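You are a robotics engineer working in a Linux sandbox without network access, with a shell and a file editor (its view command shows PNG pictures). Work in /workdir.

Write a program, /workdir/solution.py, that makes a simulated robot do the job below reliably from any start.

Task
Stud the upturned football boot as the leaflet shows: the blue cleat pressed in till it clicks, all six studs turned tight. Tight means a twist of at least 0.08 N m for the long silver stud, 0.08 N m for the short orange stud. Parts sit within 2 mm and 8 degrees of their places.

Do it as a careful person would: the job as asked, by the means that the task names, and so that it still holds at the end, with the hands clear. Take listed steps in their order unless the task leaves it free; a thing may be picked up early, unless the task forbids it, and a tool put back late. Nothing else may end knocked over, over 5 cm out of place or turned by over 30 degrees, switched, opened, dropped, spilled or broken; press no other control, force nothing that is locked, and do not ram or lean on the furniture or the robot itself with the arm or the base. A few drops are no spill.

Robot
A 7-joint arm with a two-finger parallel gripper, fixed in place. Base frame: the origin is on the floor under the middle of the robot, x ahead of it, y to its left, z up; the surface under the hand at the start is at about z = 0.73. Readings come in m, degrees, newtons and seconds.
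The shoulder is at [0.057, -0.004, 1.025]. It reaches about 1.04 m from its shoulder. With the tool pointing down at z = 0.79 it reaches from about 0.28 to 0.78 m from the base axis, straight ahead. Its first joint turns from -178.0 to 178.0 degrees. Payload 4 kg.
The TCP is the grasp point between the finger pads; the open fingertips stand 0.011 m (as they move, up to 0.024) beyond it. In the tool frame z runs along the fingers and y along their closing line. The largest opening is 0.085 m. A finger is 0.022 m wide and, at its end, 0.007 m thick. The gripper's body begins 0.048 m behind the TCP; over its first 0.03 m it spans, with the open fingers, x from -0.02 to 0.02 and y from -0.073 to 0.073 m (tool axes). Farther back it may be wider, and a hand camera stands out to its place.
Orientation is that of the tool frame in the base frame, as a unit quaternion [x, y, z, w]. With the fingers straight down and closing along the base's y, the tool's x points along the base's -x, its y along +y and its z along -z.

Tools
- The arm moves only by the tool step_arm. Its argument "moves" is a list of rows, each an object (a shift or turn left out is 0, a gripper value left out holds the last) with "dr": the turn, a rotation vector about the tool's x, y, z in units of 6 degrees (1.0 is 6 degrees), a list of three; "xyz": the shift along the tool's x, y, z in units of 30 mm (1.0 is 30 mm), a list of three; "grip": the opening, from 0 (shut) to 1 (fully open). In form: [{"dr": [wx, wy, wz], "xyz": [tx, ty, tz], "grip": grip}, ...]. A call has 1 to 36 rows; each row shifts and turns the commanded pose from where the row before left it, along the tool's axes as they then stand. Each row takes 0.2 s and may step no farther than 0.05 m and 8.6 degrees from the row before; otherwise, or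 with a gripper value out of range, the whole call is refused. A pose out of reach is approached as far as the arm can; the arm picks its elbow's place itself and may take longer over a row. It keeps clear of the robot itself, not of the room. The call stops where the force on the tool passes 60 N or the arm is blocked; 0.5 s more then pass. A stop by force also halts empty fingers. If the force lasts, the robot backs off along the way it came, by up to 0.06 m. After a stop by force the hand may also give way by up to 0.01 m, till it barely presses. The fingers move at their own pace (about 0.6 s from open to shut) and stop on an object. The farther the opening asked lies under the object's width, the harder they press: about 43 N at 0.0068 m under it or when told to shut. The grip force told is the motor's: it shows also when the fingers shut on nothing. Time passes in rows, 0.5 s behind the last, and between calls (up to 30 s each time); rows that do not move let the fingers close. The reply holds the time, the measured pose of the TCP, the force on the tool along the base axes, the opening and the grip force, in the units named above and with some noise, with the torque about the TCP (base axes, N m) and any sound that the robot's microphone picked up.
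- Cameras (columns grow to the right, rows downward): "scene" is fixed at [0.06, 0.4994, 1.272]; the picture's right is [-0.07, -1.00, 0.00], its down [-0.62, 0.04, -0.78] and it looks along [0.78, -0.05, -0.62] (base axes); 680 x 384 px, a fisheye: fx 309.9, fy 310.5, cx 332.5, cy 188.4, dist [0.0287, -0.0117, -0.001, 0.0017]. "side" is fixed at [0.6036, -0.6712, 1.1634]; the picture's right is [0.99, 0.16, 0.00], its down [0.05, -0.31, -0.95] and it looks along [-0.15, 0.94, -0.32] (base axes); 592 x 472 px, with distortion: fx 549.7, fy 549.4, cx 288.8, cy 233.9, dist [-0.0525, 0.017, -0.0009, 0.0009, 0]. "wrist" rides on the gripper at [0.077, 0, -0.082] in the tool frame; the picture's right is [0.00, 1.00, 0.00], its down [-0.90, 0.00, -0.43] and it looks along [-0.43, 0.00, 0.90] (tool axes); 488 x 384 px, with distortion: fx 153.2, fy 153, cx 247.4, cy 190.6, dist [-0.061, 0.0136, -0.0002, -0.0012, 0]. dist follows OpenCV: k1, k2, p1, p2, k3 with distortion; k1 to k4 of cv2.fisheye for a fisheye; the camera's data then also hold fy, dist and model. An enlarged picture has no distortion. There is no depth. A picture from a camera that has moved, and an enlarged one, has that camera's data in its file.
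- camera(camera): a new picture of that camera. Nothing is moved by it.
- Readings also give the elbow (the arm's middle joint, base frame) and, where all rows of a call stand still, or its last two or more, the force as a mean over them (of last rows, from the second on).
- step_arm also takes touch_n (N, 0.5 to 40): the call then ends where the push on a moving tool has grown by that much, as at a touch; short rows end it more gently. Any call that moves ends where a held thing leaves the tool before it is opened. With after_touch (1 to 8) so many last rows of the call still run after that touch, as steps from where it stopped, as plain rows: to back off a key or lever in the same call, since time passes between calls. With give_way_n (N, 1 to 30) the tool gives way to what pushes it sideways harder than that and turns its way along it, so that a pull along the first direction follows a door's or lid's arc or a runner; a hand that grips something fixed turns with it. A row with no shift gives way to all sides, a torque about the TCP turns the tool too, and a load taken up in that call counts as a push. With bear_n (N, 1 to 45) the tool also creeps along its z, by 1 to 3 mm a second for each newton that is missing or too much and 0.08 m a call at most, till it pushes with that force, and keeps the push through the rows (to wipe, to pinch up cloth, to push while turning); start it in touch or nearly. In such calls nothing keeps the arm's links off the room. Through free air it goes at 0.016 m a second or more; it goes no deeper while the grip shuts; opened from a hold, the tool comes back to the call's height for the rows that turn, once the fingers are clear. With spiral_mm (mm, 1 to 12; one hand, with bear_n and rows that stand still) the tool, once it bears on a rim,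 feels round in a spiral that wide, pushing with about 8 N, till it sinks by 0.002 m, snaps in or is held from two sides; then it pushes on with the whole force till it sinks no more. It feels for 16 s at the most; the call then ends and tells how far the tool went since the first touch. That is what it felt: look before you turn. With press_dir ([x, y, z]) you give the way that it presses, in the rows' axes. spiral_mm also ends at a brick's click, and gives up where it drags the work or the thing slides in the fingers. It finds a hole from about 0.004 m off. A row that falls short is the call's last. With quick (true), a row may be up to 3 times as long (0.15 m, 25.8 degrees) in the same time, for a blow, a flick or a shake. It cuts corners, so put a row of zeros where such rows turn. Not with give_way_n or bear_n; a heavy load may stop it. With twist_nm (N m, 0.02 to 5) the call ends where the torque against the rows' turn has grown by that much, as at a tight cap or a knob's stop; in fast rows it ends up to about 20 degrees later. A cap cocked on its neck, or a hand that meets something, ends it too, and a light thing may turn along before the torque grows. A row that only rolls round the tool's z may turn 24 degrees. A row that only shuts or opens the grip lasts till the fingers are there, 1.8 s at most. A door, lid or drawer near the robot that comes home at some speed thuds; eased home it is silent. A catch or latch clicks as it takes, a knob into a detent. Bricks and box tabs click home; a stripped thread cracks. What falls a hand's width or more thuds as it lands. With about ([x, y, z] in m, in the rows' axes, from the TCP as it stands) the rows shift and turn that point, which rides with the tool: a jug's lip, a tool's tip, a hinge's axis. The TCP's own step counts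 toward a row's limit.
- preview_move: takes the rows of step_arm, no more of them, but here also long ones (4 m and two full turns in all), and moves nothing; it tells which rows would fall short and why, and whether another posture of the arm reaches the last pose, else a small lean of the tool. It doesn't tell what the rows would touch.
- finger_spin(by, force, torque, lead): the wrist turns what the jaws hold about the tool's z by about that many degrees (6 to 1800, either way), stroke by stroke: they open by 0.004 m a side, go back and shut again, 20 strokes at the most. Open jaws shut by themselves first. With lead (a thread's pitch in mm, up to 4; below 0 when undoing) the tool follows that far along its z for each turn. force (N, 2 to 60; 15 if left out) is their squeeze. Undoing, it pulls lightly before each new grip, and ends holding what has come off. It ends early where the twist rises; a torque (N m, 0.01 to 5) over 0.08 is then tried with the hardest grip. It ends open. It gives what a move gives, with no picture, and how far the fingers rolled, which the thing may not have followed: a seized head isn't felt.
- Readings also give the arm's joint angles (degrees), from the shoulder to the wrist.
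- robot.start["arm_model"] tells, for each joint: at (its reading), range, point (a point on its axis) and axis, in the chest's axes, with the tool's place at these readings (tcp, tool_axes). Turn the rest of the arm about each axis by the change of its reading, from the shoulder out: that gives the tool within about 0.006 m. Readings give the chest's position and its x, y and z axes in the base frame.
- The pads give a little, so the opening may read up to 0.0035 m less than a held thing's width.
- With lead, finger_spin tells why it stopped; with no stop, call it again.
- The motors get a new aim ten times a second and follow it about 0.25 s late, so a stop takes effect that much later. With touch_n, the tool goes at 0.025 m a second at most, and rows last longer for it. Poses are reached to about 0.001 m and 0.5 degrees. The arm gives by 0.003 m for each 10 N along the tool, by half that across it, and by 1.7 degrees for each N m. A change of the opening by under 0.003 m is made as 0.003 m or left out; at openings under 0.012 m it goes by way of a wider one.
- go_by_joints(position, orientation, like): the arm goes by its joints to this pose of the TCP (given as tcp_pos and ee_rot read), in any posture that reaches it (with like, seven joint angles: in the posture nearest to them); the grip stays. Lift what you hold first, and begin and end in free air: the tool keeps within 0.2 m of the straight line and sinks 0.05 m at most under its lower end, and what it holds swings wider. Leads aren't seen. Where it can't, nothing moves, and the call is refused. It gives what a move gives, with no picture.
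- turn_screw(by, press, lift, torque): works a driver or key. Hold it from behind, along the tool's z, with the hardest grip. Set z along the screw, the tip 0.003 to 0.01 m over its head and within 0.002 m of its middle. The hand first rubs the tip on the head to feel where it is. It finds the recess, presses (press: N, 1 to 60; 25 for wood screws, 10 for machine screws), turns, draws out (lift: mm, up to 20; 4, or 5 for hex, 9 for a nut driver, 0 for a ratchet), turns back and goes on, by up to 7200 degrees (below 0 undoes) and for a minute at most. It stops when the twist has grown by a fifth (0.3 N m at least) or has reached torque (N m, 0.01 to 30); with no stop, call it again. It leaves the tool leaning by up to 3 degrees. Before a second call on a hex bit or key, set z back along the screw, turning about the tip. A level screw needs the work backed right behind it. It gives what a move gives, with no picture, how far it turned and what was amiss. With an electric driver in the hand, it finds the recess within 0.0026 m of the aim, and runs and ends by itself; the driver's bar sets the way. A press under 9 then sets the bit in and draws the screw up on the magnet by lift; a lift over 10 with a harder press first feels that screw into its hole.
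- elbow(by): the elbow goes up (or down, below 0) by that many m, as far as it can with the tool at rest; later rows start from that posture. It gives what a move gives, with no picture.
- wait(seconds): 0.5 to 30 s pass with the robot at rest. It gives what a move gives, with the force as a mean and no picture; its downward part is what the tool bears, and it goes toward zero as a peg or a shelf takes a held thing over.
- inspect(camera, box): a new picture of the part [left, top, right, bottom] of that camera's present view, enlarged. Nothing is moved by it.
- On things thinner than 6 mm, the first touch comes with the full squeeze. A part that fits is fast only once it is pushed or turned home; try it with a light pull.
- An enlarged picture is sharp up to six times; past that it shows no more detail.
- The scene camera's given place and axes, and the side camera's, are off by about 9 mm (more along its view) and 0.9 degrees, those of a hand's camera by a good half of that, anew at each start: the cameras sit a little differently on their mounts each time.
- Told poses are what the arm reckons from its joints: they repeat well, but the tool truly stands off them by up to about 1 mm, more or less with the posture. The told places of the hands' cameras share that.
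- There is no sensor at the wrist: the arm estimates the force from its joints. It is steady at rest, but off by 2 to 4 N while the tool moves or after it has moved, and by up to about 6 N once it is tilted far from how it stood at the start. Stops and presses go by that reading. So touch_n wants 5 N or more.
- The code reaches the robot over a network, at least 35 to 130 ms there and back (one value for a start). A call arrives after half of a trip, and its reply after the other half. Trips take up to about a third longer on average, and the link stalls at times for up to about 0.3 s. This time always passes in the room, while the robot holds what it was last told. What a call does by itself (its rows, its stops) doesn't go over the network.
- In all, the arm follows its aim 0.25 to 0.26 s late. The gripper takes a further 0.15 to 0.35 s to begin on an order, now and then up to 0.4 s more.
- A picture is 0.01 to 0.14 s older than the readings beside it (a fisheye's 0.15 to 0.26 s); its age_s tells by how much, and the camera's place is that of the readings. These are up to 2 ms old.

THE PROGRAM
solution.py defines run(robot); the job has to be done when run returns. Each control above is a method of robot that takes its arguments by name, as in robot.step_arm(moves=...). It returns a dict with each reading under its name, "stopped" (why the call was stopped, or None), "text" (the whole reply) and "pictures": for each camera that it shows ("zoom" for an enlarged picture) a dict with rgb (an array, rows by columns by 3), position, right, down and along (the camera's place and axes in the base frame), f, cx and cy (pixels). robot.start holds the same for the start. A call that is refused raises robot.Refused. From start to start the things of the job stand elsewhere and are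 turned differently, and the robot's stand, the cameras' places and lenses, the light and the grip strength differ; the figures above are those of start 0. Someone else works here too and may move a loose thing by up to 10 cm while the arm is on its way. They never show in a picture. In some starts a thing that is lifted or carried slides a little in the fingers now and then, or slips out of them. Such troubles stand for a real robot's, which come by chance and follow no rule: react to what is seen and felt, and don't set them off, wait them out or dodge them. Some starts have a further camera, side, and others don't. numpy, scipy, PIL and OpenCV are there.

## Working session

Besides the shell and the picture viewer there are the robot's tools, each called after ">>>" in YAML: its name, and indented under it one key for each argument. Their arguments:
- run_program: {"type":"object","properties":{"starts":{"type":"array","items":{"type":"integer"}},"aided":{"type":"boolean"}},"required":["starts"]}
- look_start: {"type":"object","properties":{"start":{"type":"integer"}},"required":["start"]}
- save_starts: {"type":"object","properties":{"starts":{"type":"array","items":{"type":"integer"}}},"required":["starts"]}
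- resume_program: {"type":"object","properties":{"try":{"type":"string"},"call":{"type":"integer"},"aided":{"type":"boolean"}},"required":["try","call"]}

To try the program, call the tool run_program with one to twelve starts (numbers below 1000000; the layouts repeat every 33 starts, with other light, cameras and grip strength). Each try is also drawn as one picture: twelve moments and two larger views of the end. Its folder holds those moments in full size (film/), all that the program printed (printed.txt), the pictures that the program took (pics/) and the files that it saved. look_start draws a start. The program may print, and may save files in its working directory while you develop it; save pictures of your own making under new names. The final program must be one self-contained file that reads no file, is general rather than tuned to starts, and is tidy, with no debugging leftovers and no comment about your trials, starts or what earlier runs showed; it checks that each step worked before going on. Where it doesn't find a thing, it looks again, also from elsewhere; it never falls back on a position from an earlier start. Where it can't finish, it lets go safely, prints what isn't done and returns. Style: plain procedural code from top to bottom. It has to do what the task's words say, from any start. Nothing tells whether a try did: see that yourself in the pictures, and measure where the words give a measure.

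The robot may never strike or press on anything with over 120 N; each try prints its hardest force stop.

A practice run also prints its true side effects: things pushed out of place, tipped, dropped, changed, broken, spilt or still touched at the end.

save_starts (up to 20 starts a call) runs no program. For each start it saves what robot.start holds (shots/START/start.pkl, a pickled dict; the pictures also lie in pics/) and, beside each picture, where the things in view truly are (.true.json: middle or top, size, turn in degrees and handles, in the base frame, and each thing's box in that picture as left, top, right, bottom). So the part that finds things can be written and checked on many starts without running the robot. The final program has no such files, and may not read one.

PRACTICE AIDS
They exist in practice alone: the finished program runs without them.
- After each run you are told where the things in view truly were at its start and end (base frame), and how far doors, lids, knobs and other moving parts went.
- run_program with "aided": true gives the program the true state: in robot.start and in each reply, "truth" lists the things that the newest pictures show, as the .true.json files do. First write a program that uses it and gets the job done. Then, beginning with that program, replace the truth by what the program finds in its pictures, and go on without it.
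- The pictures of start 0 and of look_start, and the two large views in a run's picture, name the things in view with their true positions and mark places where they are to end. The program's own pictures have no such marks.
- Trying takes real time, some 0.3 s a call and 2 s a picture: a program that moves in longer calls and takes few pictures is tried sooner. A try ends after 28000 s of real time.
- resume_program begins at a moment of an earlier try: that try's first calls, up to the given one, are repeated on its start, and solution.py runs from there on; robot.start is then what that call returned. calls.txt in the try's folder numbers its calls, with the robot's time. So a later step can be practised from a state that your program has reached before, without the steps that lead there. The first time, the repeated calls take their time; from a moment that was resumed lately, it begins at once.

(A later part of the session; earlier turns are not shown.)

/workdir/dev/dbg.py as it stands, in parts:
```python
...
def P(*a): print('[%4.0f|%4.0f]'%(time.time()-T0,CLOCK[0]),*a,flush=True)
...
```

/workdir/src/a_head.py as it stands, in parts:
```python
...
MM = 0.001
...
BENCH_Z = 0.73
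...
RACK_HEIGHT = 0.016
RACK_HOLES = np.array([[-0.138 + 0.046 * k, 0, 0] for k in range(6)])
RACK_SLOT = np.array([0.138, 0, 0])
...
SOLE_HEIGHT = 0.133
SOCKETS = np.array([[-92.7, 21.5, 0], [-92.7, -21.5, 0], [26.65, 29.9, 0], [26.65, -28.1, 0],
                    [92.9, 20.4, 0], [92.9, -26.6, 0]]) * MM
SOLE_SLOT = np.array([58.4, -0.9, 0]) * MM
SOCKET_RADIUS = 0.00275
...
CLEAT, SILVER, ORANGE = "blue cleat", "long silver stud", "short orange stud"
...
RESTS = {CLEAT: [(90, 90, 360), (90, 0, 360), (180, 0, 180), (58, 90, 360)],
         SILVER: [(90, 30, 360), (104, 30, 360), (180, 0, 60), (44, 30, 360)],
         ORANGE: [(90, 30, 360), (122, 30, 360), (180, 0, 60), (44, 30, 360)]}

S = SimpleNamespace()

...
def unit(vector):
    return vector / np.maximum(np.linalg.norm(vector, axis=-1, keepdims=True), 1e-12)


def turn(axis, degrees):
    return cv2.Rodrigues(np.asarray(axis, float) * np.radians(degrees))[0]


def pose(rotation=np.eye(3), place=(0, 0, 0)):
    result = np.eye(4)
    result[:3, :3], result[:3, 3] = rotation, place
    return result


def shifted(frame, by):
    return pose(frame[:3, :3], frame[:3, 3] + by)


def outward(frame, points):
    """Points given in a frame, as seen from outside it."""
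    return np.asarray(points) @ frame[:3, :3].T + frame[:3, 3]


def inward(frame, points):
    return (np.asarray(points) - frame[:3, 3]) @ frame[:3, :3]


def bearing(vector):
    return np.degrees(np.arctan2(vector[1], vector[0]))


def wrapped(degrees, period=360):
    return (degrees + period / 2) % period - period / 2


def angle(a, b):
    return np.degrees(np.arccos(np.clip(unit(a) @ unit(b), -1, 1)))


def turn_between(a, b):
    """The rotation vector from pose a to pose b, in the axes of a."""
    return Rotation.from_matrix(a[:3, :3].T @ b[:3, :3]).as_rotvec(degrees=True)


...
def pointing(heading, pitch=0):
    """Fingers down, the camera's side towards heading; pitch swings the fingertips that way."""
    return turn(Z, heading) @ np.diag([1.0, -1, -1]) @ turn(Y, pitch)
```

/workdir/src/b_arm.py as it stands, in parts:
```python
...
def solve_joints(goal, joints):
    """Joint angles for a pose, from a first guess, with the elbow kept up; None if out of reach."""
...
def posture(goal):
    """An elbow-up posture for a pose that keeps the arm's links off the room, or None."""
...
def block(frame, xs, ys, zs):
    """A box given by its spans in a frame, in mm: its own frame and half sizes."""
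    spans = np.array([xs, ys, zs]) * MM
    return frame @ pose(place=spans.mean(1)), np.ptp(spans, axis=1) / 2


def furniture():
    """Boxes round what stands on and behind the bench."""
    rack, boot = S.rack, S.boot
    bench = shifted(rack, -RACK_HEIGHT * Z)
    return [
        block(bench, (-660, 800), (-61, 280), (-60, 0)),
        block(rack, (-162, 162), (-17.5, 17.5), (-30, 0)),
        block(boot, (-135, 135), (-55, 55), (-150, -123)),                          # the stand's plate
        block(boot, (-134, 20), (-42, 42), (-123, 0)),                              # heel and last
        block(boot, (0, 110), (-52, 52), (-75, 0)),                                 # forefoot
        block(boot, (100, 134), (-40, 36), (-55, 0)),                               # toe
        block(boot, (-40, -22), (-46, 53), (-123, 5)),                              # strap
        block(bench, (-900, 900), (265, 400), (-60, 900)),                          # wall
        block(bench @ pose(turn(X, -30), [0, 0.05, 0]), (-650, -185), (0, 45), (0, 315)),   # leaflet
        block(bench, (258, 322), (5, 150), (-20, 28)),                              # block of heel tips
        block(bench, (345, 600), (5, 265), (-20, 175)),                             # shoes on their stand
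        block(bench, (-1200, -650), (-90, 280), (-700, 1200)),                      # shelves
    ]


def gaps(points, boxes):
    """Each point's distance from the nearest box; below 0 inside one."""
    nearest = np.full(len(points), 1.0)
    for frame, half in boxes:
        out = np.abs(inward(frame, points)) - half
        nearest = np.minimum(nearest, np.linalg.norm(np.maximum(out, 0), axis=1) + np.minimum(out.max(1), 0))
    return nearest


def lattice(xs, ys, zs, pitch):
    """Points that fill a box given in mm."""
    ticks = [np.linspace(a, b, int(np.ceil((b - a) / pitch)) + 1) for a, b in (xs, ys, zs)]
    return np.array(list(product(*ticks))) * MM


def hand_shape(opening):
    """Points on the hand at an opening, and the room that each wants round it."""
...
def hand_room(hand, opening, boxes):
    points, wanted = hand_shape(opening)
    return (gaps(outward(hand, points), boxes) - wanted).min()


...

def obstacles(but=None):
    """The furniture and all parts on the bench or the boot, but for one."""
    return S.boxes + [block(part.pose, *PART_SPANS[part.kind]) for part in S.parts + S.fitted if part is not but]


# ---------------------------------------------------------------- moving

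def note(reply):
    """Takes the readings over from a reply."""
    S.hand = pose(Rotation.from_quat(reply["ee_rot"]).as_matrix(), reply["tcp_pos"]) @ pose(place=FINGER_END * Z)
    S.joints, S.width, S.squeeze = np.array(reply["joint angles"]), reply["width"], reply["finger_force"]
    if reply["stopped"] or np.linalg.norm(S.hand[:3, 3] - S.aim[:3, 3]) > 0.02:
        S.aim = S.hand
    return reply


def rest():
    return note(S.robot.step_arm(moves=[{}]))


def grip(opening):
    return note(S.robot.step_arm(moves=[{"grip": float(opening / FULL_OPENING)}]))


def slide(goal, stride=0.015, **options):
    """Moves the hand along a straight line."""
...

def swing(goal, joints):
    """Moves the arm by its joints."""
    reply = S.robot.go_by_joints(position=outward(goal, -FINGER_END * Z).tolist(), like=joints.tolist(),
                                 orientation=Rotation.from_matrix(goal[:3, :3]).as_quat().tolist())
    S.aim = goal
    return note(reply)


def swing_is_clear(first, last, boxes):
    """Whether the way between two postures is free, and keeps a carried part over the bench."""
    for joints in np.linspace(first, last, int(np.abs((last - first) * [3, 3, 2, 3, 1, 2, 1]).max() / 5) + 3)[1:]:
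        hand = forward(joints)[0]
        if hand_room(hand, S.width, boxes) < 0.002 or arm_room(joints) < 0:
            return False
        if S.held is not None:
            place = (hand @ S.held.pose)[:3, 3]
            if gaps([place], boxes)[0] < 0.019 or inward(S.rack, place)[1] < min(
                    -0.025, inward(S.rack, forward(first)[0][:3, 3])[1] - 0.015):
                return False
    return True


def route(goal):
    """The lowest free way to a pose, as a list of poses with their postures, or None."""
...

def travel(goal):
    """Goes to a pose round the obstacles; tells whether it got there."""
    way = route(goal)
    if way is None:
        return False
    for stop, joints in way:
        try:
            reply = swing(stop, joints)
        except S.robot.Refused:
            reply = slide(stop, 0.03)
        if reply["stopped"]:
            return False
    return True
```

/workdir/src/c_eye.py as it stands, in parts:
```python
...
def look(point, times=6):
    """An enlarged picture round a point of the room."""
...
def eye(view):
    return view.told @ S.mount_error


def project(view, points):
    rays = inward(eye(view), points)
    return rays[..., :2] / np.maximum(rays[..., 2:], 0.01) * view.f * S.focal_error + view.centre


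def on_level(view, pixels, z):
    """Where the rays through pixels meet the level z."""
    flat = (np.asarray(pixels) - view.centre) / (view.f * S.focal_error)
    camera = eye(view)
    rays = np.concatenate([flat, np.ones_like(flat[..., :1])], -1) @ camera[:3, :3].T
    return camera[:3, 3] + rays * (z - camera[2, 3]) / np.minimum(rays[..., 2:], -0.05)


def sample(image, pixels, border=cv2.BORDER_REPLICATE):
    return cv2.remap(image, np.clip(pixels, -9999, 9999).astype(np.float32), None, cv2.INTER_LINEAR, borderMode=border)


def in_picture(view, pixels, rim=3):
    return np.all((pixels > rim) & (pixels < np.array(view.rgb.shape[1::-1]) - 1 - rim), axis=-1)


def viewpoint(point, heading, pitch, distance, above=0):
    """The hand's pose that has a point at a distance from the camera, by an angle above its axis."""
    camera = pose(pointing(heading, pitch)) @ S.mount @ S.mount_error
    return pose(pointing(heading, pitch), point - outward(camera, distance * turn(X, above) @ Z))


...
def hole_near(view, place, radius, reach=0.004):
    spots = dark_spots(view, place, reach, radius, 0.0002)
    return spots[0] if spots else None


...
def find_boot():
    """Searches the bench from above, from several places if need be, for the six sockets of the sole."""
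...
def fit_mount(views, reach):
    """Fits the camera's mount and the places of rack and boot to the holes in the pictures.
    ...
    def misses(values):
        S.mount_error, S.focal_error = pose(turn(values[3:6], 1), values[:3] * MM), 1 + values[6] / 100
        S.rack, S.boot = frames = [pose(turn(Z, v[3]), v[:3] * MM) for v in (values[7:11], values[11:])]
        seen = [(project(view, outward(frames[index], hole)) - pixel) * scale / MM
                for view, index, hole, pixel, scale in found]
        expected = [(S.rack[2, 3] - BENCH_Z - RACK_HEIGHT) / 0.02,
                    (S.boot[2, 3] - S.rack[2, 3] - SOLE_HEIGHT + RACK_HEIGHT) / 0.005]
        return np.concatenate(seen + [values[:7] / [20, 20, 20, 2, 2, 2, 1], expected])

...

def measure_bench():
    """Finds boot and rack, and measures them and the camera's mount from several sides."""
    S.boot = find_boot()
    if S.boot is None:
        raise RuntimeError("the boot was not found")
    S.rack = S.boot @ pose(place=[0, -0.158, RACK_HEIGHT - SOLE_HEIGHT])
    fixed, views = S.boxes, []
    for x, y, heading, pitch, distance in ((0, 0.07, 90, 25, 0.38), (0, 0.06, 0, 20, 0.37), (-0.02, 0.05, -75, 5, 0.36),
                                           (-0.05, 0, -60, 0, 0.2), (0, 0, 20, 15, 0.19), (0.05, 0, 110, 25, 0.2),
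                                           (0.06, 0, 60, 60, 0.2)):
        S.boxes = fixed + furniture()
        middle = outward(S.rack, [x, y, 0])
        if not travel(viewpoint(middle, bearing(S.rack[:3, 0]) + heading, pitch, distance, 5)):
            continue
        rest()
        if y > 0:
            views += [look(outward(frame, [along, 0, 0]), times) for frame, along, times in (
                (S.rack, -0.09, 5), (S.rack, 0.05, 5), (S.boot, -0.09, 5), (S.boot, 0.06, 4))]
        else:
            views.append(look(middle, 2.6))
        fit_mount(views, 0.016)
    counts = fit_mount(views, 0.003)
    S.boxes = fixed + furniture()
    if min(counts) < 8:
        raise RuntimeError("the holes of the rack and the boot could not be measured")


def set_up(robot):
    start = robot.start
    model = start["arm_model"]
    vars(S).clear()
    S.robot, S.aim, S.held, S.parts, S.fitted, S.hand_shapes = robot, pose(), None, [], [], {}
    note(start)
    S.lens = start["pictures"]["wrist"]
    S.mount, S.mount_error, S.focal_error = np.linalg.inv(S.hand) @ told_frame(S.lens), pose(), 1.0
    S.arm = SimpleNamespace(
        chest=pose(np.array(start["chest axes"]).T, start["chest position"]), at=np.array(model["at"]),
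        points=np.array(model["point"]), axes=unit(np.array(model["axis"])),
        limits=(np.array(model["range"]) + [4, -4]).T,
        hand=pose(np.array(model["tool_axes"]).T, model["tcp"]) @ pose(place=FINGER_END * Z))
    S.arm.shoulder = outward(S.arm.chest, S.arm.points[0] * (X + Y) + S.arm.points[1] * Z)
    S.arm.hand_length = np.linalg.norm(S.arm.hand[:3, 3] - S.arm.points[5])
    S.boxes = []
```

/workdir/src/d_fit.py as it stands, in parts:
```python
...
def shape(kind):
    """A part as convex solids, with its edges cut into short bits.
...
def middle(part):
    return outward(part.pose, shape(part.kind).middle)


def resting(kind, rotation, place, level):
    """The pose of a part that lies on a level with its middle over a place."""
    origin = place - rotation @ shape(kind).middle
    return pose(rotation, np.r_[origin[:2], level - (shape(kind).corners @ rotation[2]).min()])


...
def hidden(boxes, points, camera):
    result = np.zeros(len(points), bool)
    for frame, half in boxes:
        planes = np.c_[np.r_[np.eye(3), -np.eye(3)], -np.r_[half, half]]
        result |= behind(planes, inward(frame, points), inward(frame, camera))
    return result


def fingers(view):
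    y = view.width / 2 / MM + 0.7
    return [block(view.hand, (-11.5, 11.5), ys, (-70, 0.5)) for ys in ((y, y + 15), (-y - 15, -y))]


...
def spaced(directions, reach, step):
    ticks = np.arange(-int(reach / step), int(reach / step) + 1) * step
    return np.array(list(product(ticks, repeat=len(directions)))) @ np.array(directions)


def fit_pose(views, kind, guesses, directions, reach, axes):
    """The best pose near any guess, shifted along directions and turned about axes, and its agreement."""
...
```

View /workdir/v/a.png

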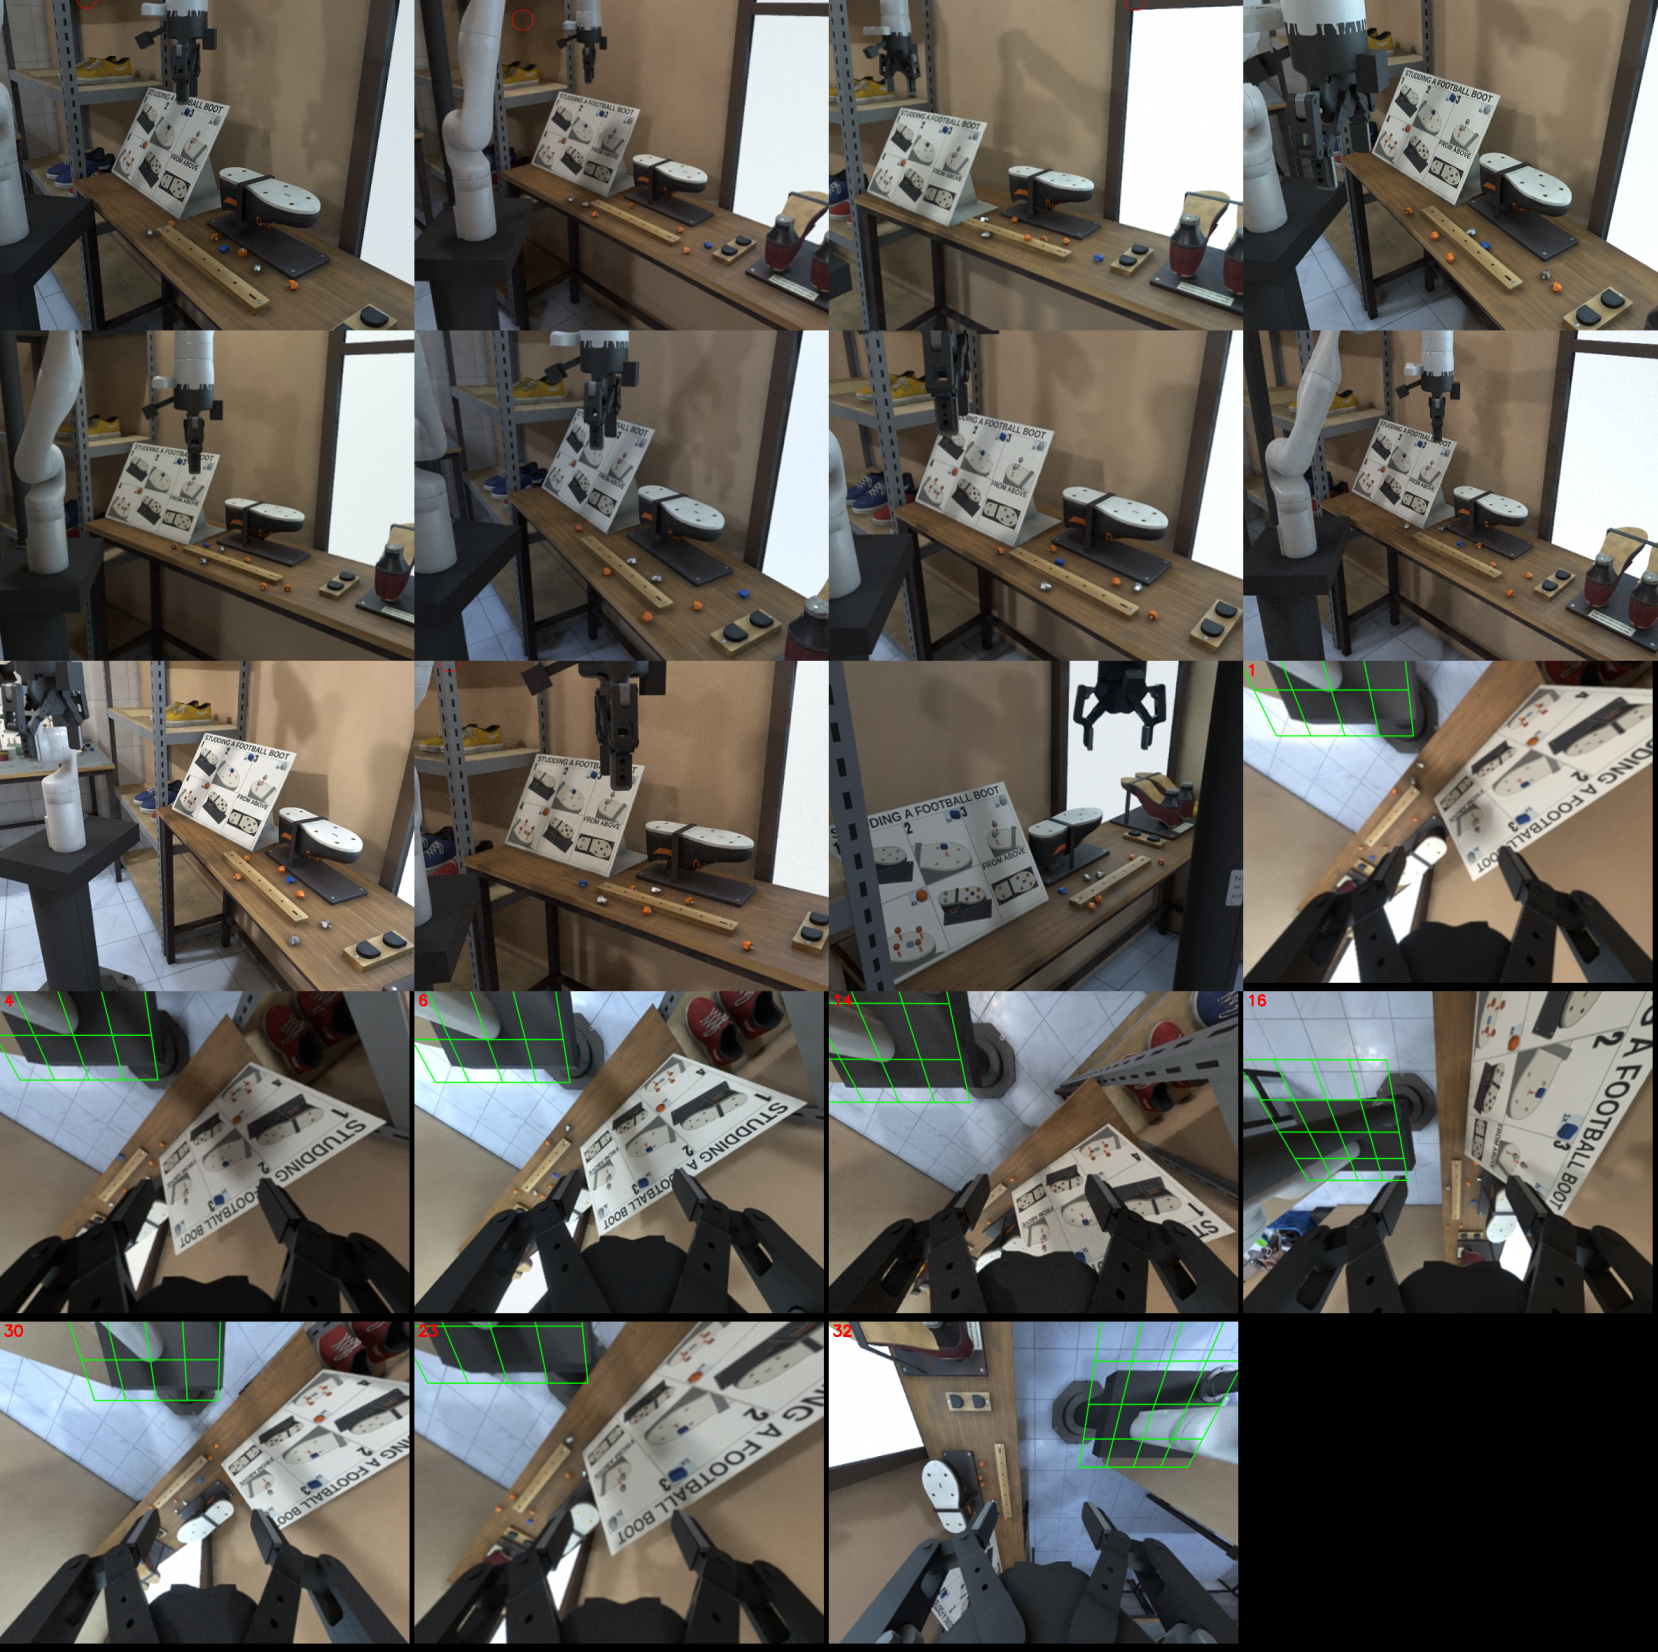

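```bash
cd /workdir && python3 - <<'E'
p='/workdir/src/b_arm.py'; s=open(p).read()
a=s.index('def furniture():'); b=s.index('def gaps(')
s=s[:a]+'''def robot_stand():
    return [block(pose(), (-160, 175), (-160, 235), (0, 745)), block(pose(), (-125, -35), (115, 205), (700, 1600))]


def supports():
    """Boxes on whose tops a part can lie, the bench first."""
    return [block(S.rack, (-660, 800), (-61, 280), (-76, -16)),
            block(S.rack, (-162, 162), (-17.5, 17.5), (-30, 0)),
            block(S.boot, (-135, 135), (-55, 55), (-150, -123)),                    # the plate under the boot
            block(S.boot, (-134, 20), (-42, 42), (-123, 0)),                        # heel and last
            block(S.boot, (0, 110), (-52, 52), (-75, 0)),                           # forefoot
            block(S.boot, (100, 134), (-40, 36), (-55, 0))]                         # toe


def furniture():
    """Boxes round the bench and all that stands on and near it."""
    if S.leaflet is None:
        leaflet = block(S.rack, (-650, -140), (-60, 265), (-20, 260))
    else:
        leaflet = block(S.leaflet, (-430, 4), (-5, 170), (-3, 312))
    return supports() + robot_stand() + [
        leaflet,
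        block(S.boot, (-40, -22), (-46, 53), (-123, 5)),                            # strap
        block(S.rack, (-900, 900), (265, 400), (-60, 900)),                         # wall
        block(S.rack, (258, 322), (5, 150), (-30, 12)),                             # block of heel tips
        block(S.rack, (345, 600), (5, 265), (-30, 160)),                            # shoes on their stand
        block(S.rack, (-1200, -650), (-90, 280), (-700, 1200))]                     # shelves


'''+s[b:]
a=s.index('def obstacles('); b=s.index('# ---------------------------------------------------------------- moving')
s=s[:a]+'''def obstacles(but=None):
    """The furniture and all parts on the bench or the boot, but for one."""
    return S.boxes + [(pose(part.pose[:3, :3], middle(part)), np.ptp(shape(part.kind).corners, axis=0) / 2)
                      for part in S.parts + S.fitted if part is not but]


'''+s[b:]
s=s.replace('''def swing(goal, joints):''','''def settle(goal, within=0.0004):
    """Slides to a pose in free air and takes out what the arm misses it by."""
    slide(goal, 0.008)
    for _ in range(5):
        miss = goal[:3, 3] - S.hand[:3, 3]
        if np.linalg.norm(miss * [1, 1, 0.5]) < within:
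            break
        slide(shifted(S.aim, 0.7 * miss))


def swing(goal, joints):''')
s=s.replace('''            place = (hand @ S.held.pose)[:3, 3]
            if gaps([place], boxes)[0] < 0.019 or''','''            place = outward(hand, middle(S.held))
            if gaps([place], boxes)[0] < 0.017 or''')
a=s.index('def travel(')
s=s[:a]+'''def travel(goal):
    """Goes to a pose round the obstacles; tells whether there was a way."""
    way = route(goal)
    for stop, joints in way or []:
        try:
            reply = swing(stop, joints)
        except S.robot.Refused:
            reply = slide(stop, 0.03)
        expect(not reply["stopped"], f"the arm was stopped on its way: {reply['stopped']}")
    return way is not None
'''
s=s.replace('''def note(reply):''','''def expect(condition, trouble):
    if not condition:
        raise RuntimeError(trouble)


def note(reply):''')
open(p,'w').write(s)

p='/workdir/src/c_eye.py'; s=open(p).read()
s=s.replace("(S.rack[2, 3] - BENCH_Z - RACK_HEIGHT) / 0.02","(S.rack[2, 3] - BENCH_Z - RACK_HEIGHT) / 0.001")
a=s.index('def measure_bench('); b=s.index('def set_up(')
s=s[:a]+'''def find_leaflet():
    """Finds the leaning leaflet by its pale rim; its frame is at the lower corner next to the boot."""
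    view = look(outward(S.rack, [-0.23, 0.05, 0.02]), 2)
    paleness = np.log(cv2.GaussianBlur(view.rgb[..., 2], None, 1) + 12)
    along = np.arange(0.01, 0.26, 0.01)[:, None]
    inner, outer = (np.vstack([-along * X + gap * Z, along * Z - gap * X]) for gap in (0.003, -0.003))
    places = outward(S.rack, [-0.2, 0.03, 0.002 - RACK_HEIGHT] + spaced([X, Y], 0.12, 0.003))
    best = 0.3
    for yaw in range(-12, 13):
        rotation = S.rack[:3, :3] @ turn(Z, yaw) @ turn(X, -29)
        pixels = [project(view, places[:, None] + rim @ rotation.T) for rim in (inner, outer)]
        steps = np.tanh((sample(paleness, pixels[0]) - sample(paleness, pixels[1])) / 0.3) * in_picture(view, pixels[1])
        scores = np.sqrt(np.maximum(steps.reshape(len(places), 2, -1).mean(2), 0).prod(1))
        if scores.max() > best:
            best, S.leaflet = scores.max(), pose(rotation, places[scores.argmax()])
    S.boxes = furniture()
    return best


def measure_bench():
    """Finds boot, rack and leaflet, and measures them and the camera's mount from several sides."""
    S.boot = find_boot()
    expect(S.boot is not None, "the boot was not found")
    S.rack = S.boot @ pose(place=[0, -0.158, RACK_HEIGHT - SOLE_HEIGHT])
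    S.boxes, views = furniture(), []
    for x, y, heading, pitch, distance in ((0, 0.07, 90, 25, 0.38), (0, 0.06, 0, 20, 0.37), (-0.02, 0.05, -75, 5, 0.36),
                                           (-0.03, 0, -60, 0, 0.2), (0, 0, 20, 15, 0.19), (0.05, 0, 100, 40, 0.2)):
        aim = outward(S.rack, [x, y, 0])
        if not any(travel(viewpoint(aim, bearing(S.rack[:3, 0]) + heading + other, pitch, distance, 5))
                   for other in (0, 25, -25, -70)):
            continue
        rest()
        if y > 0:
            views += [look(outward(frame, [along, 0, 0]), times) for frame, along, times in (
                (S.rack, -0.09, 5), (S.rack, 0.05, 5), (S.boot, -0.09, 5), (S.boot, 0.06, 4))]
        else:
            views.append(look(aim, 2.6))
        fit_mount(views, 0.016)
        if S.leaflet is None:
            find_leaflet()
    expect(min(fit_mount(views, 0.003)) >= 8, "the holes of the rack and the boot could not be measured")
    S.boxes = furniture()


'''+s[b:]
s=s.replace("    S.boxes = []\n","    S.boxes, S.leaflet, S.setbacks, S.chance = robot_stand(), None, 0, np.random.default_rng(0)\n")
open(p,'w').write(s)
E
cat > src/e_find.py <<'E'

# ---------------------------------------------------------------- finding the loose parts

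def watch(point, distance):
    """Brings the camera to where it sees a point from about a distance; tells whether it could."""
    goals, boxes = [], obstacles()
    for heading, pitch, farther in product(range(-90, 270, 30), (15, 0, 30, -15, 45, 60), (0, 0.05, 0.1)):
        goal = viewpoint(point, bearing(S.rack[:3, 0]) + heading, pitch, distance + farther, 10)
        goals.append((abs(pitch - 15) + 300 * farther + 0.1 * abs(heading - 70) + 10 * variation(), goal))
    for goal in cheapest(goals):
        if (hand_room(goal, S.width, boxes) > 0.01 and not hidden(S.boxes, point[None], (goal @ S.mount)[:3, 3])[0]
                and travel(goal)):
            rest()
            return True
    return False


def odd_spots(view, centre, least):
    """Places on a level where something of a part's size stands out from its ground, the clearest first."""
    places = centre + spaced([X, Y], 0.2005, MM).reshape(401, 401, 3)
    pixels = project(view, places)
    flat = sample(cv2.GaussianBlur(view.rgb, None, 1), pixels)
    contrast = np.log((flat + 12) / (cv2.medianBlur(flat.astype(np.uint8), 41) + 12.0))
    oddness = np.minimum(np.hypot((contrast[..., 0] - contrast[..., 2]) / 0.3, contrast.mean(2) / 0.7), 1) ** 2
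    oddness = cv2.GaussianBlur(oddness * in_picture(view, pixels), None, 5)
    peaks = (oddness == cv2.dilate(oddness, np.ones((13, 13)))) & (oddness > least) & in_picture(view, pixels, 10)
    return places[peaks][np.argsort(-oddness[peaks])]


def kind_at(view, place):
    red, green, blue = np.log(sample(view.rgb, project(view, place + spaced([X, Y], 0.006, 0.0005))[None])[0].T + 12)
    if np.percentile(blue - red, 70) > 0.5:
        return CLEAT
    return ORANGE if np.percentile(red - green, 70) > 0.37 else SILVER


def identify(view, spot, kind):
    """The part of a kind that a picture shows in the direction of a spot, or None."""
    pixel, guesses = project(view, spot), []
    for frame, half in supports():
        level = frame[2, 3] + half[2]
        place = on_level(view, pixel, level + 0.008)
        if (np.abs(inward(frame, place)[:2]) < half[:2] + 0.003).all() and gaps([place], S.boxes)[0] > 0:
            guesses += [resting(kind, turn(Z, yaw) @ turn(Y, tilt) @ turn(Z, roll), place, level)
                        for tilt, roll, period in RESTS[kind] for yaw in range(0, period, 10)]
    for hole in rack_holes(kind):
        if np.linalg.norm(on_level(view, pixel, hole[2] + 0.008)[:2] - hole[:2]) < 0.01:
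            guesses += [pose(S.rack[:3, :3] @ turn(Z, yaw), hole) for yaw in range(0, 10 if kind == CLEAT else 60, 10)]
    if not guesses:
        return None
    frame, score = fit_pose([view], kind, guesses, [X, Y], 0.008, [Z])
    return SimpleNamespace(kind=kind, pose=frame, score=score) if score > GOOD_FIT else None


def rack_holes(kind):
    return outward(S.rack, [RACK_SLOT] if kind == CLEAT else RACK_HOLES[[4, 3, 5, 2, 1, 0]])


def survey(wanted):
    """Finds the loose parts. Looks harder and farther afield while none of the wanted kind is seen."""
    near = [(0, 0.03, -0.008), (-0.14, 0.03, -0.008), (0.16, 0.03, -0.008)]
    far = [(0.03, 0.158, 0.127), (0.08, 0.115, 0), (0.2, 0.18, -0.008), (-0.145, 0.18, -0.008), (0, 0.24, -0.008),
           (-0.3, -0.04, -0.008), (0.35, -0.02, -0.008), (-0.48, -0.04, -0.008)]
    found = []
    for number, station in enumerate(near + near + far):
        thorough, centre = number >= len(near), outward(S.rack, station)
        if any(part.kind == wanted for part in found) and (thorough or len(found + S.fitted) >= len(JOBS)):
            break
        if not watch(centre + 0.01 * Z, 0.22 if thorough else 0.27):
            continue
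        if number == 0:
            find_leaflet()
        overview = look(centre, 2.3)
        spots = odd_spots(overview, centre, 0.35 if thorough else 0.58)
        screens = S.boxes[3:] + fingers(overview)
        for spot in spots[~hidden(screens, spots + 0.004 * Z, eye(overview)[:3, 3])][:14]:
            if gaps([spot], supports())[0] < 0.015 and is_new(spot, found, 0.013):
                view = look(spot)
                part = identify(view, spot, kind_at(view, spot))
                if part is not None and is_new(middle(part), found, 0.009):
                    found.append(part)
    S.parts = sorted(found, key=lambda part: -part.score)


def is_new(place, found, distance):
    return all(np.linalg.norm(middle(part) - place) > distance for part in found + S.fitted)
E
cat > src/f_plan.py <<'E'

# ---------------------------------------------------------------- planning

def variation():
    """A random extra cost that grows with the setbacks, so that a failed choice is not simply repeated."""
    return S.chance.random() * min(max(S.setbacks - 1, 0), 3)


def cheapest(options):
    return [option for _, option in sorted(options, key=lambda pair: pair[0])]


def heading_of(hand):
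    return bearing(np.cross(Z, hand[:3, 1]))


def backed_off(hand, rise=0.035):
    """The pose from which the fingers come down on either side of a part."""
    way = unit(Z - hand[2, 1] * hand[:3, 1]) - hand[:3, 2]
    return shifted(hand, rise * way / max(way[2], 0.7))


def can_reach(hand, opening, boxes):
    """Whether the hand has room at a pose and on its way there, and the arm can follow."""
    if any(hand_room(backed_off(hand, rise), opening, boxes) < room
           for rise, room in ((0, 0.0007), (0.035, 0.004), (0.008, 0.001), (0.02, 0.001))):
        return False
    joints = posture(backed_off(hand))
    return joints is not None and abs(joints[6]) < 165 and solve_joints(hand, joints) is not None


def opening_for(part, hand):
    return np.ptp(outward(part.pose, shape(part.kind).corners) @ hand[:3, 1]) + 0.007


def is_upright(part):
    return angle(part.pose[:3, 2], Z) < 10


def top_grasp(part):
    """The hand's pose that takes an upright part by two flat sides, or None."""
    boxes, options = obstacles(part), []
    for roll in range(0, 360, 180 if part.kind == CLEAT else 60):
        hand = part.pose @ pose(pointing(roll), 0.0022 * Z)
        options.append((abs(wrapped(heading_of(hand) - bearing(S.rack[:3, 0]))), hand))
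    return next((hand for hand in cheapest(options) if can_reach(hand, opening_for(part, hand), boxes)), None)


def rack_place(kind, held, opening, boxes):
    """A free upright pose in the rack that the hand can bring a part to as it holds it, or None."""
    unturned = heading_of(S.rack @ np.linalg.inv(held)) - bearing(S.rack[:3, 0])
    yaws = (0, 180) if kind == CLEAT else np.array([75, 90, 60, 105, 120, 45, 135, 20, 0]) - unturned
    for hole, yaw in product(rack_holes(kind), yaws):
        place = pose(S.rack[:3, :3] @ turn(Z, yaw), hole)
        hand = shifted(place, 0.004 * Z) @ np.linalg.inv(held)
        if (gaps([hole + 0.012 * Z], boxes)[0] > 0.011 and can_reach(hand, opening + 0.004, boxes)
                and can_reach(shifted(hand, 0.022 * Z), opening, boxes)
                and any(can_reach(pose(S.rack[:3, :3] @ pointing(heading), hole + 0.003 * Z), 0.03, boxes)
                        for heading in (0, 180))):
            return place
    return None


def side_grasp(part, boxes):
    """The hand's pose that takes a lying part so that it can be stood up in the rack, or None."""
    options = []
    for roll, lean, depth in product(range(0, 360, 90 if part.kind == CLEAT else 30), (82, 90, 74, 60, 45), (6, 5, 4, 3)):
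        rotation = pointing(roll, lean)
        aside = 11 + (depth * np.cos(np.radians(lean)) - 5) / np.sin(np.radians(lean))
        hand = part.pose @ pose(rotation, (4.3 * Z + rotation @ [aside, 0, depth]) * MM)
        if hand[2, 2] < -0.7:
            options.append((0.1 * abs(lean - 80) - depth + 5 * abs(hand[2, 1]) + variation(), hand))
    for hand in cheapest(options):
        opening = opening_for(part, hand)
        if can_reach(hand, opening, boxes) and rack_place(
                part.kind, np.linalg.inv(hand) @ part.pose, opening, boxes) is not None:
            return hand
    return None


def loose_grasps(part):
    """All poses of the hand that pinch a part well enough to lay it elsewhere, the surest first."""
    corners, options = outward(part.pose, shape(part.kind).corners), []
    tilt = angle(part.pose[:3, 2], Z)
    first = bearing(part.pose[:3, 2 if 10 < tilt < 170 else 0])
    for yaw, lean, pitch in product(range(0, 360, 15), (0, -15, 15, -30, 30), (0, -15, 15, -30, 30, 45, 60)):
        rotation = pointing(first + yaw) @ turn(X, lean) @ turn(Y, pitch)
        local = corners @ rotation
        contacts = np.array([local[np.abs(local[:, 1] - side) < 0.0005].mean(0)
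                             for side in (local[:, 1].min(), local[:, 1].max())])
        skew = np.linalg.norm((contacts[1] - contacts[0])[[0, 2]]) / np.ptp(local[:, 1])
        points, wanted = hand_shape(opening_for(part, pose(rotation)))
        lowest = (points @ rotation[2] - wanted).min()
        for aside in (0, -0.004, 0.004, -0.0075, 0.0075):
            centre = rotation @ (contacts.mean(0) + aside * X)
            depth = min(0.007, (centre[2] + lowest - corners[:, 2].min() - 0.001) / -rotation[2, 2])
            if depth > 0.0015:
                cost = 12 * skew + abs(lean) / 15 + abs(pitch) / 30 + 200 * abs(aside) - 400 * min(depth, 0.005)
                options.append((cost + variation(), pose(rotation, centre + depth * rotation[:, 2])))
    return cheapest(options)


def free_spots(part, boxes):
    """A few places on the bench with room round them."""
    places = outward(S.rack, lattice((-130, 220), (0, 90), (-8, -8), 10))
    room = np.minimum(gaps(places, boxes[1:]), 0.04)
    merit = room - 0.03 * np.linalg.norm(places - middle(part), axis=1) - 0.03 * inward(S.rack, places)[:, 1]
    spots = []
    for index in np.argsort(-merit):
        if room[index] > 0.022 and all(np.linalg.norm(places[index] - spot) > 0.05 for spot in spots):
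            spots.append(places[index])
    return spots[:5]


def relaying(part):
    """The hand's poses that take a part and lay it down in a handier way, or None.

    Best is a place from which it can be stood up next; else one where it lies on its side; else any with room.
    """
    boxes, level, axis = obstacles(part), S.rack[2, 3] - RACK_HEIGHT, part.pose[:3, 2]
    places = list(product(free_spots(part, boxes), bearing(S.rack[:3, 0]) + np.array([-70, -90, -110, -45, 0, 45, 90, 135, 180])))
    tilt, roll, _ = RESTS[part.kind][0]

    @lru_cache
    def is_handy(index):
        spot, direction = places[index]
        return all(side_grasp(SimpleNamespace(kind=part.kind, pose=resting(
            part.kind, turn(Z, direction + off) @ turn(Y, tilt) @ turn(Z, roll), spot, level)), boxes) is not None
            for off in (-6, 6))

    grasps = []
    for hand in loose_grasps(part):
        if len(grasps) < 14 and all(np.linalg.norm(turn_between(hand, other)) > 10 for other in grasps) and can_reach(
                hand, opening_for(part, hand), boxes):
            grasps.append(hand)
    options = []
    for (rank, hand), (index, (spot, direction)) in product(enumerate(grasps), enumerate(places)):
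        for tipping in (0, -30, 30, -45, 45, 75, 90) if abs(axis[2]) > 0.3 and abs(hand[2, 1]) < 0.1 else (0,):
            tipped = turn(hand[:3, 1], tipping) @ part.pose[:3, :3]
            slope = abs(tipped[2, 2])
            if tipping == 0 or slope < 0.3:
                lying = resting(part.kind, turn(Z, direction - bearing(tipped[:, 2])) @ tipped, spot, level)
                cost = rank + 0.02 * index + 3 * slope + 30 * (slope > 0.3) + variation()
                move = (hand, lying @ np.linalg.inv(part.pose) @ hand)
                options += [(cost, (move, index)), (cost + 8, (move, None))]
    for (hand, put), index in cheapest(options):
        if can_reach(shifted(put, 0.004 * Z), opening_for(part, hand) + 0.008, boxes) and (index is None or is_handy(index)):
            return hand, put
    return None


def spin_range(socket):
    """The heading at which to begin each stroke over a socket, and the stroke that there is room for."""
    boxes = obstacles()
    for stroke, heading in product((120, 60), (20, 10, 30, 0, -10, -30, -60, -80, -100, -120)):
        hands = [pose(S.boot[:3, :3] @ pointing(heading - roll), socket + 0.003 * Z) for roll in range(-5, stroke + 6, 10)]
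        joints = posture(shifted(hands[0], 0.02 * Z))
        if (joints is not None and joints[6] - stroke > -150 and joints[6] < 160
                and all(hand_room(hand, 0.018, boxes) > 0 for hand in hands)):
            return bearing(S.boot[:3, 0]) + heading, stroke
    raise RuntimeError("there is no room to turn the hand over the socket")
E
cat > src/g_do.py <<'E'

# ---------------------------------------------------------------- handling a part

def pick(part, hand):
    """Takes a part, after a last close look, and lifts it. Tells False if it lies otherwise than was thought."""
    opening, grasp = opening_for(part, hand), np.linalg.inv(part.pose) @ hand
    grip(opening)
    expect(travel(backed_off(hand)), f"there is no way to the {part.kind}")
    rest()
    view = look(middle(part))
    seen = identify(view, middle(part), part.kind)
    expect(seen is not None, f"the {part.kind} is no longer where it was")
    frame, score = fit_pose([view], part.kind, [part.pose], [X, Y], 0.002, [Z])
    if seen.score > score + 0.05:
        part.pose = seen.pose
        return False
    part.pose, hand = frame, frame @ grasp
    near = backed_off(hand, 0.02)
    settle(near, 0.0007)
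    reply = slide(shifted(S.aim, hand[:3, 3] - near[:3, 3]), 0.003, touch_n=10)
    expect(not reply["stopped"] or S.hand[2, 3] < hand[2, 3] + 0.0015, f"the fingers met something above the {part.kind}")
    grip(0)
    expect(S.width > 0.007, f"the fingers missed the {part.kind}")
    S.parts = [other for other in S.parts if other is not part]
    S.held = SimpleNamespace(kind=part.kind, pose=np.linalg.inv(S.hand) @ part.pose)
    slide(backed_off(hand), 0.006)
    expect(S.width > 0.007, f"the {part.kind} slipped out of the fingers")
    return True


def measure_held():
    """Measures how the part sits in the fingers, which hold it by two flat sides."""
    kind, before = S.held.kind, S.held.pose
    rest()
    expect(S.width > 0.007, f"the {kind} slipped out of the fingers")
    sides = [before[:3, :3] @ turn(Z, roll) @ Y for roll in range(0, 360, 90 if kind == CLEAT else 30)]
    corners = shape(kind).corners @ before[:3, :3].T
    side = min(sides, key=lambda side: angle(side, Y) + 50 * abs(np.ptp(corners @ side) - S.width) / MM)
    square = pose(turn(unit(np.cross(side, Y)), angle(side, Y)) @ before[:3, :3], before[:3, 3] * (X + Z))
    view = look(outward(S.hand, middle(S.held)))
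    x, y, z = view.hand[:3, :3].T
    frame, score = fit_pose([view], kind, [view.hand @ square], [x, y], 0, [y][:0] or [0 * y])
    guesses = [view.hand @ pose(turn(Y, tilt) @ square[:3, :3], square[:3, 3]) for tilt in range(-42, 43, 6)]
    slid = fit_pose([view], kind, guesses, [x, z], 0.01, [y])[0]
    slid, better = fit_pose([view], kind, [slid], [x, y, z], 0.001, [y])
    if better > score + 0.06:
        frame, score = slid, better
    expect(score > GOOD_FIT, f"the {kind} sits askew in the fingers")
    S.held.pose = np.linalg.inv(view.hand) @ frame
    return score, better


def holding_at(place, height=0.0):
    """The hand's pose that has the held part by a height over a place."""
    return shifted(place, height * Z) @ np.linalg.inv(S.held.pose)


def held_height(place):
    return (S.hand @ S.held.pose)[2, 3] - place[2, 3]


def let_go():
    grip(S.width + 0.009)
    S.held = None
    slide(backed_off(S.hand), 0.005)


def lay_down(put):
    expect(travel(backed_off(put)), "there is no way to the free place")
    slide(backed_off(put, 0.007), 0.005, touch_n=10)
    slide(backed_off(put, -0.001), 0.001, touch_n=6)
    expect(S.width > 0.007, f"the {S.held.kind} slipped out of the fingers")
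    part = SimpleNamespace(kind=S.held.kind, pose=S.hand @ S.held.pose)
    let_go()
    find_again(part)


def find_again(part):
    """Looks how a part lies that the hand has just left."""
    rest()
    seen = identify(look(middle(part)), middle(part), part.kind)
    expect(seen is not None, f"the {part.kind} did not stay where it was put")
    S.parts.insert(0, seen)


def bear_down(force, **options):
    down = (-S.hand[2, :3]).tolist()
    reply = note(S.robot.step_arm(moves=[{}] * 3, bear_n=force, press_dir=down, **options))
    S.aim = S.hand
    return reply


def come_over(place):
    """Carries the held part to just over a place and measures its seat in the fingers there."""
    expect(travel(holding_at(place, 0.026)), "there is no way to the place")
    measure_held()


def touch_down(place, reach):
    """Lowers the held part's end, which is reach below its seat, on a place; tells how high it stays."""
    settle(holding_at(place, reach + 0.0025))
    slide(shifted(S.aim, -0.0065 * Z), 0.001)
    expect(S.width > 0.007, f"the {S.held.kind} slipped out of the fingers")
    return held_height(place)


def feel_in(place):
    """Sets the held part's thread or tang well into a plain hole."""
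    reach = -shape(S.held.kind).corners[:, 2].min()
    for _ in range(3):
        if touch_down(place, reach) > reach - 0.0025:
            bear_down(8, spiral_mm=4)
        if held_height(place) < reach - 0.0025:
            slide(shifted(S.aim, -max(held_height(place), 0) * Z), 0.001, touch_n=7)
            return
        slide(holding_at(place, reach + 0.008), 0.004)
        measure_held()
    raise RuntimeError(f"the {S.held.kind} did not go into its hole")


def stand_in_rack():
    rest()
    measure_held()
    place = rack_place(S.held.kind, S.held.pose, S.width + 0.005, obstacles())
    expect(place is not None, f"the {S.held.kind} cannot be stood up as it sits in the fingers")
    come_over(place)
    expect(hand_room(holding_at(place, 0.004), S.width, obstacles()) > -0.001, f"the {S.held.kind} has slid in the fingers")
    feel_in(place)
    part = SimpleNamespace(kind=S.held.kind, pose=place)
    let_go()
    find_again(part)


def fetch(kind):
    """Gets a part of a kind into the fingers, upright and from above."""
    for _ in range(12):
        parts = [part for part in S.parts if part.kind == kind]
        expect(parts, f"no loose {kind} was found")
        part, hand, put = next_move(parts)
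        if not pick(part, hand):
            continue
        if put is not None:
            lay_down(put)
        elif is_upright(part):
            return
        else:
            stand_in_rack()
    raise RuntimeError(f"no {kind} could be stood up")


def next_move(parts):
    """The part to take next, the hand's pose for that, and the one to lay it down with if it is only to be moved."""
    for part in sorted(parts, key=lambda part: not is_upright(part)):
        hand = top_grasp(part) if is_upright(part) else side_grasp(part, obstacles(part))
        if hand is not None:
            return part, hand, None
    others = cheapest([(np.linalg.norm(middle(part) - middle(parts[0])), part) for part in S.parts
                       if part.kind != parts[0].kind])
    for part in parts + others:
        move = relaying(part)
        if move is not None:
            return (part, *move)
    raise RuntimeError(f"the hand cannot get at a {parts[0].kind}")


# ---------------------------------------------------------------- fitting

def press_cleat(slot):
    """Sets the held cleat into its slot and presses it home."""
    places = [pose(S.boot[:3, :3] @ turn(Z, yaw), slot) for yaw in (0, 180)]
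    place = min(places, key=lambda place: np.linalg.norm(turn_between(S.hand, holding_at(place))))
    come_over(place)
    feel_in(place)
    for force in (15, 30, 45):
        bear_down(force)
        P("cleat", force, held_height(place) / MM)
    slide(shifted(S.aim, 0.001 * Z))
    let_go()
    return place


def start_in_socket(place):
    """Sets the held stud's thread into the mouth of a socket: there it stands lower than on the sole beside it."""
    reach = 0.006
    inwards = unit((S.boot[:3, 3] - place[:3, 3]) @ S.boot[:3, 1] * S.boot[:3, 1])
    on_sole = touch_down(shifted(place, 0.008 * inwards + 0.0015 * Z), reach) + 0.0015
    for radius, count in ((0, 1), (0.0012, 6), (0.0024, 10)):
        for step in range(count):
            slide(shifted(S.aim, 0.0065 * Z))
            height = touch_down(shifted(place, radius * turn(Z, 360 * step / count) @ X + (on_sole - reach) * Z), reach)
            if height < reach - 0.001:
                return on_sole - reach
    raise RuntimeError(f"the {S.held.kind} did not find its socket")


def screw_stud(socket):
    """Sets the held stud into a socket and turns it tight."""
    heading, stroke = spin_range(socket)
    place = pose(turn(Z, heading - heading_of(np.linalg.inv(S.held.pose))), socket)
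    come_over(place)
    seen = hole_near(look(socket), socket, SOCKET_RADIUS)
    if seen is not None:
        place[:3, 3] = seen
    place[2, 3] += start_in_socket(place)
    S.held = None
    for turned in range(0, 3600, stroke):
        reply = note(S.robot.finger_spin(by=stroke, lead=THREAD_PITCH / MM, torque=TWIST))
        S.aim = S.hand
        if reply["stopped"]:
            break
        height = max(0.0025, 0.0065 - THREAD_PITCH * turned / 180)
        slide(pose(pointing(heading_of(S.hand) + stroke), np.r_[S.hand[:2, 3], place[2, 3] + height]))
    slide(backed_off(S.hand), 0.008)
    return place


# ---------------------------------------------------------------- the job

def recover():
    """Gets the hand clear after a setback, and lays down what it still holds."""
    rest()
    boxes = obstacles()
    ways = [backed_off(S.hand, 0.03), shifted(S.hand, 0.03 * Z), shifted(S.hand, -0.03 * S.hand[:3, 2])]
    slide(max(ways, key=lambda way: hand_room(way, S.width, boxes)), 0.006)
    if S.held is not None and S.width > 0.007:
        part = SimpleNamespace(kind=S.held.kind, pose=S.hand @ S.held.pose)
        for spot, heading in product(free_spots(part, boxes), (-70, -100, -45, 0, 45)):
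            put = pose(S.rack[:3, :3] @ pointing(heading), spot - 0.005 * Z)
            if can_reach(put, 0.035, boxes) and travel(backed_off(put)):
                slide(put, 0.0015, touch_n=7)
                let_go()
                break
    S.held = None
    grip(0.03)


def run(robot):
    set_up(robot)
    measure_bench()
    for kind, target in JOBS:
        for S.setbacks in range(ATTEMPTS):
            try:
                if S.setbacks:
                    recover()
                survey(kind)
                fetch(kind)
                place = (press_cleat if kind == CLEAT else screw_stud)(outward(S.boot, target))
                S.fitted.append(SimpleNamespace(kind=kind, pose=place))
                break
            except (RuntimeError, robot.Refused) as trouble:
                print(f"Setback with a {kind}: {trouble}")
        else:
            return
E
python3 - <<'E'
p='/workdir/src/a_head.py'; s=open(p).read()
s=s.replace("S = SimpleNamespace()",'''JOBS = [(CLEAT, SOLE_SLOT)] + list(zip([SILVER] * 2 + [ORANGE] * 4, SOCKETS))
THREAD_PITCH = 0.0008
TWIST = 0.2
GOOD_FIT = 0.45
ATTEMPTS = 8

S = SimpleNamespace()''')
open(p,'w').write(s)
E
```

```text
(no output)
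```

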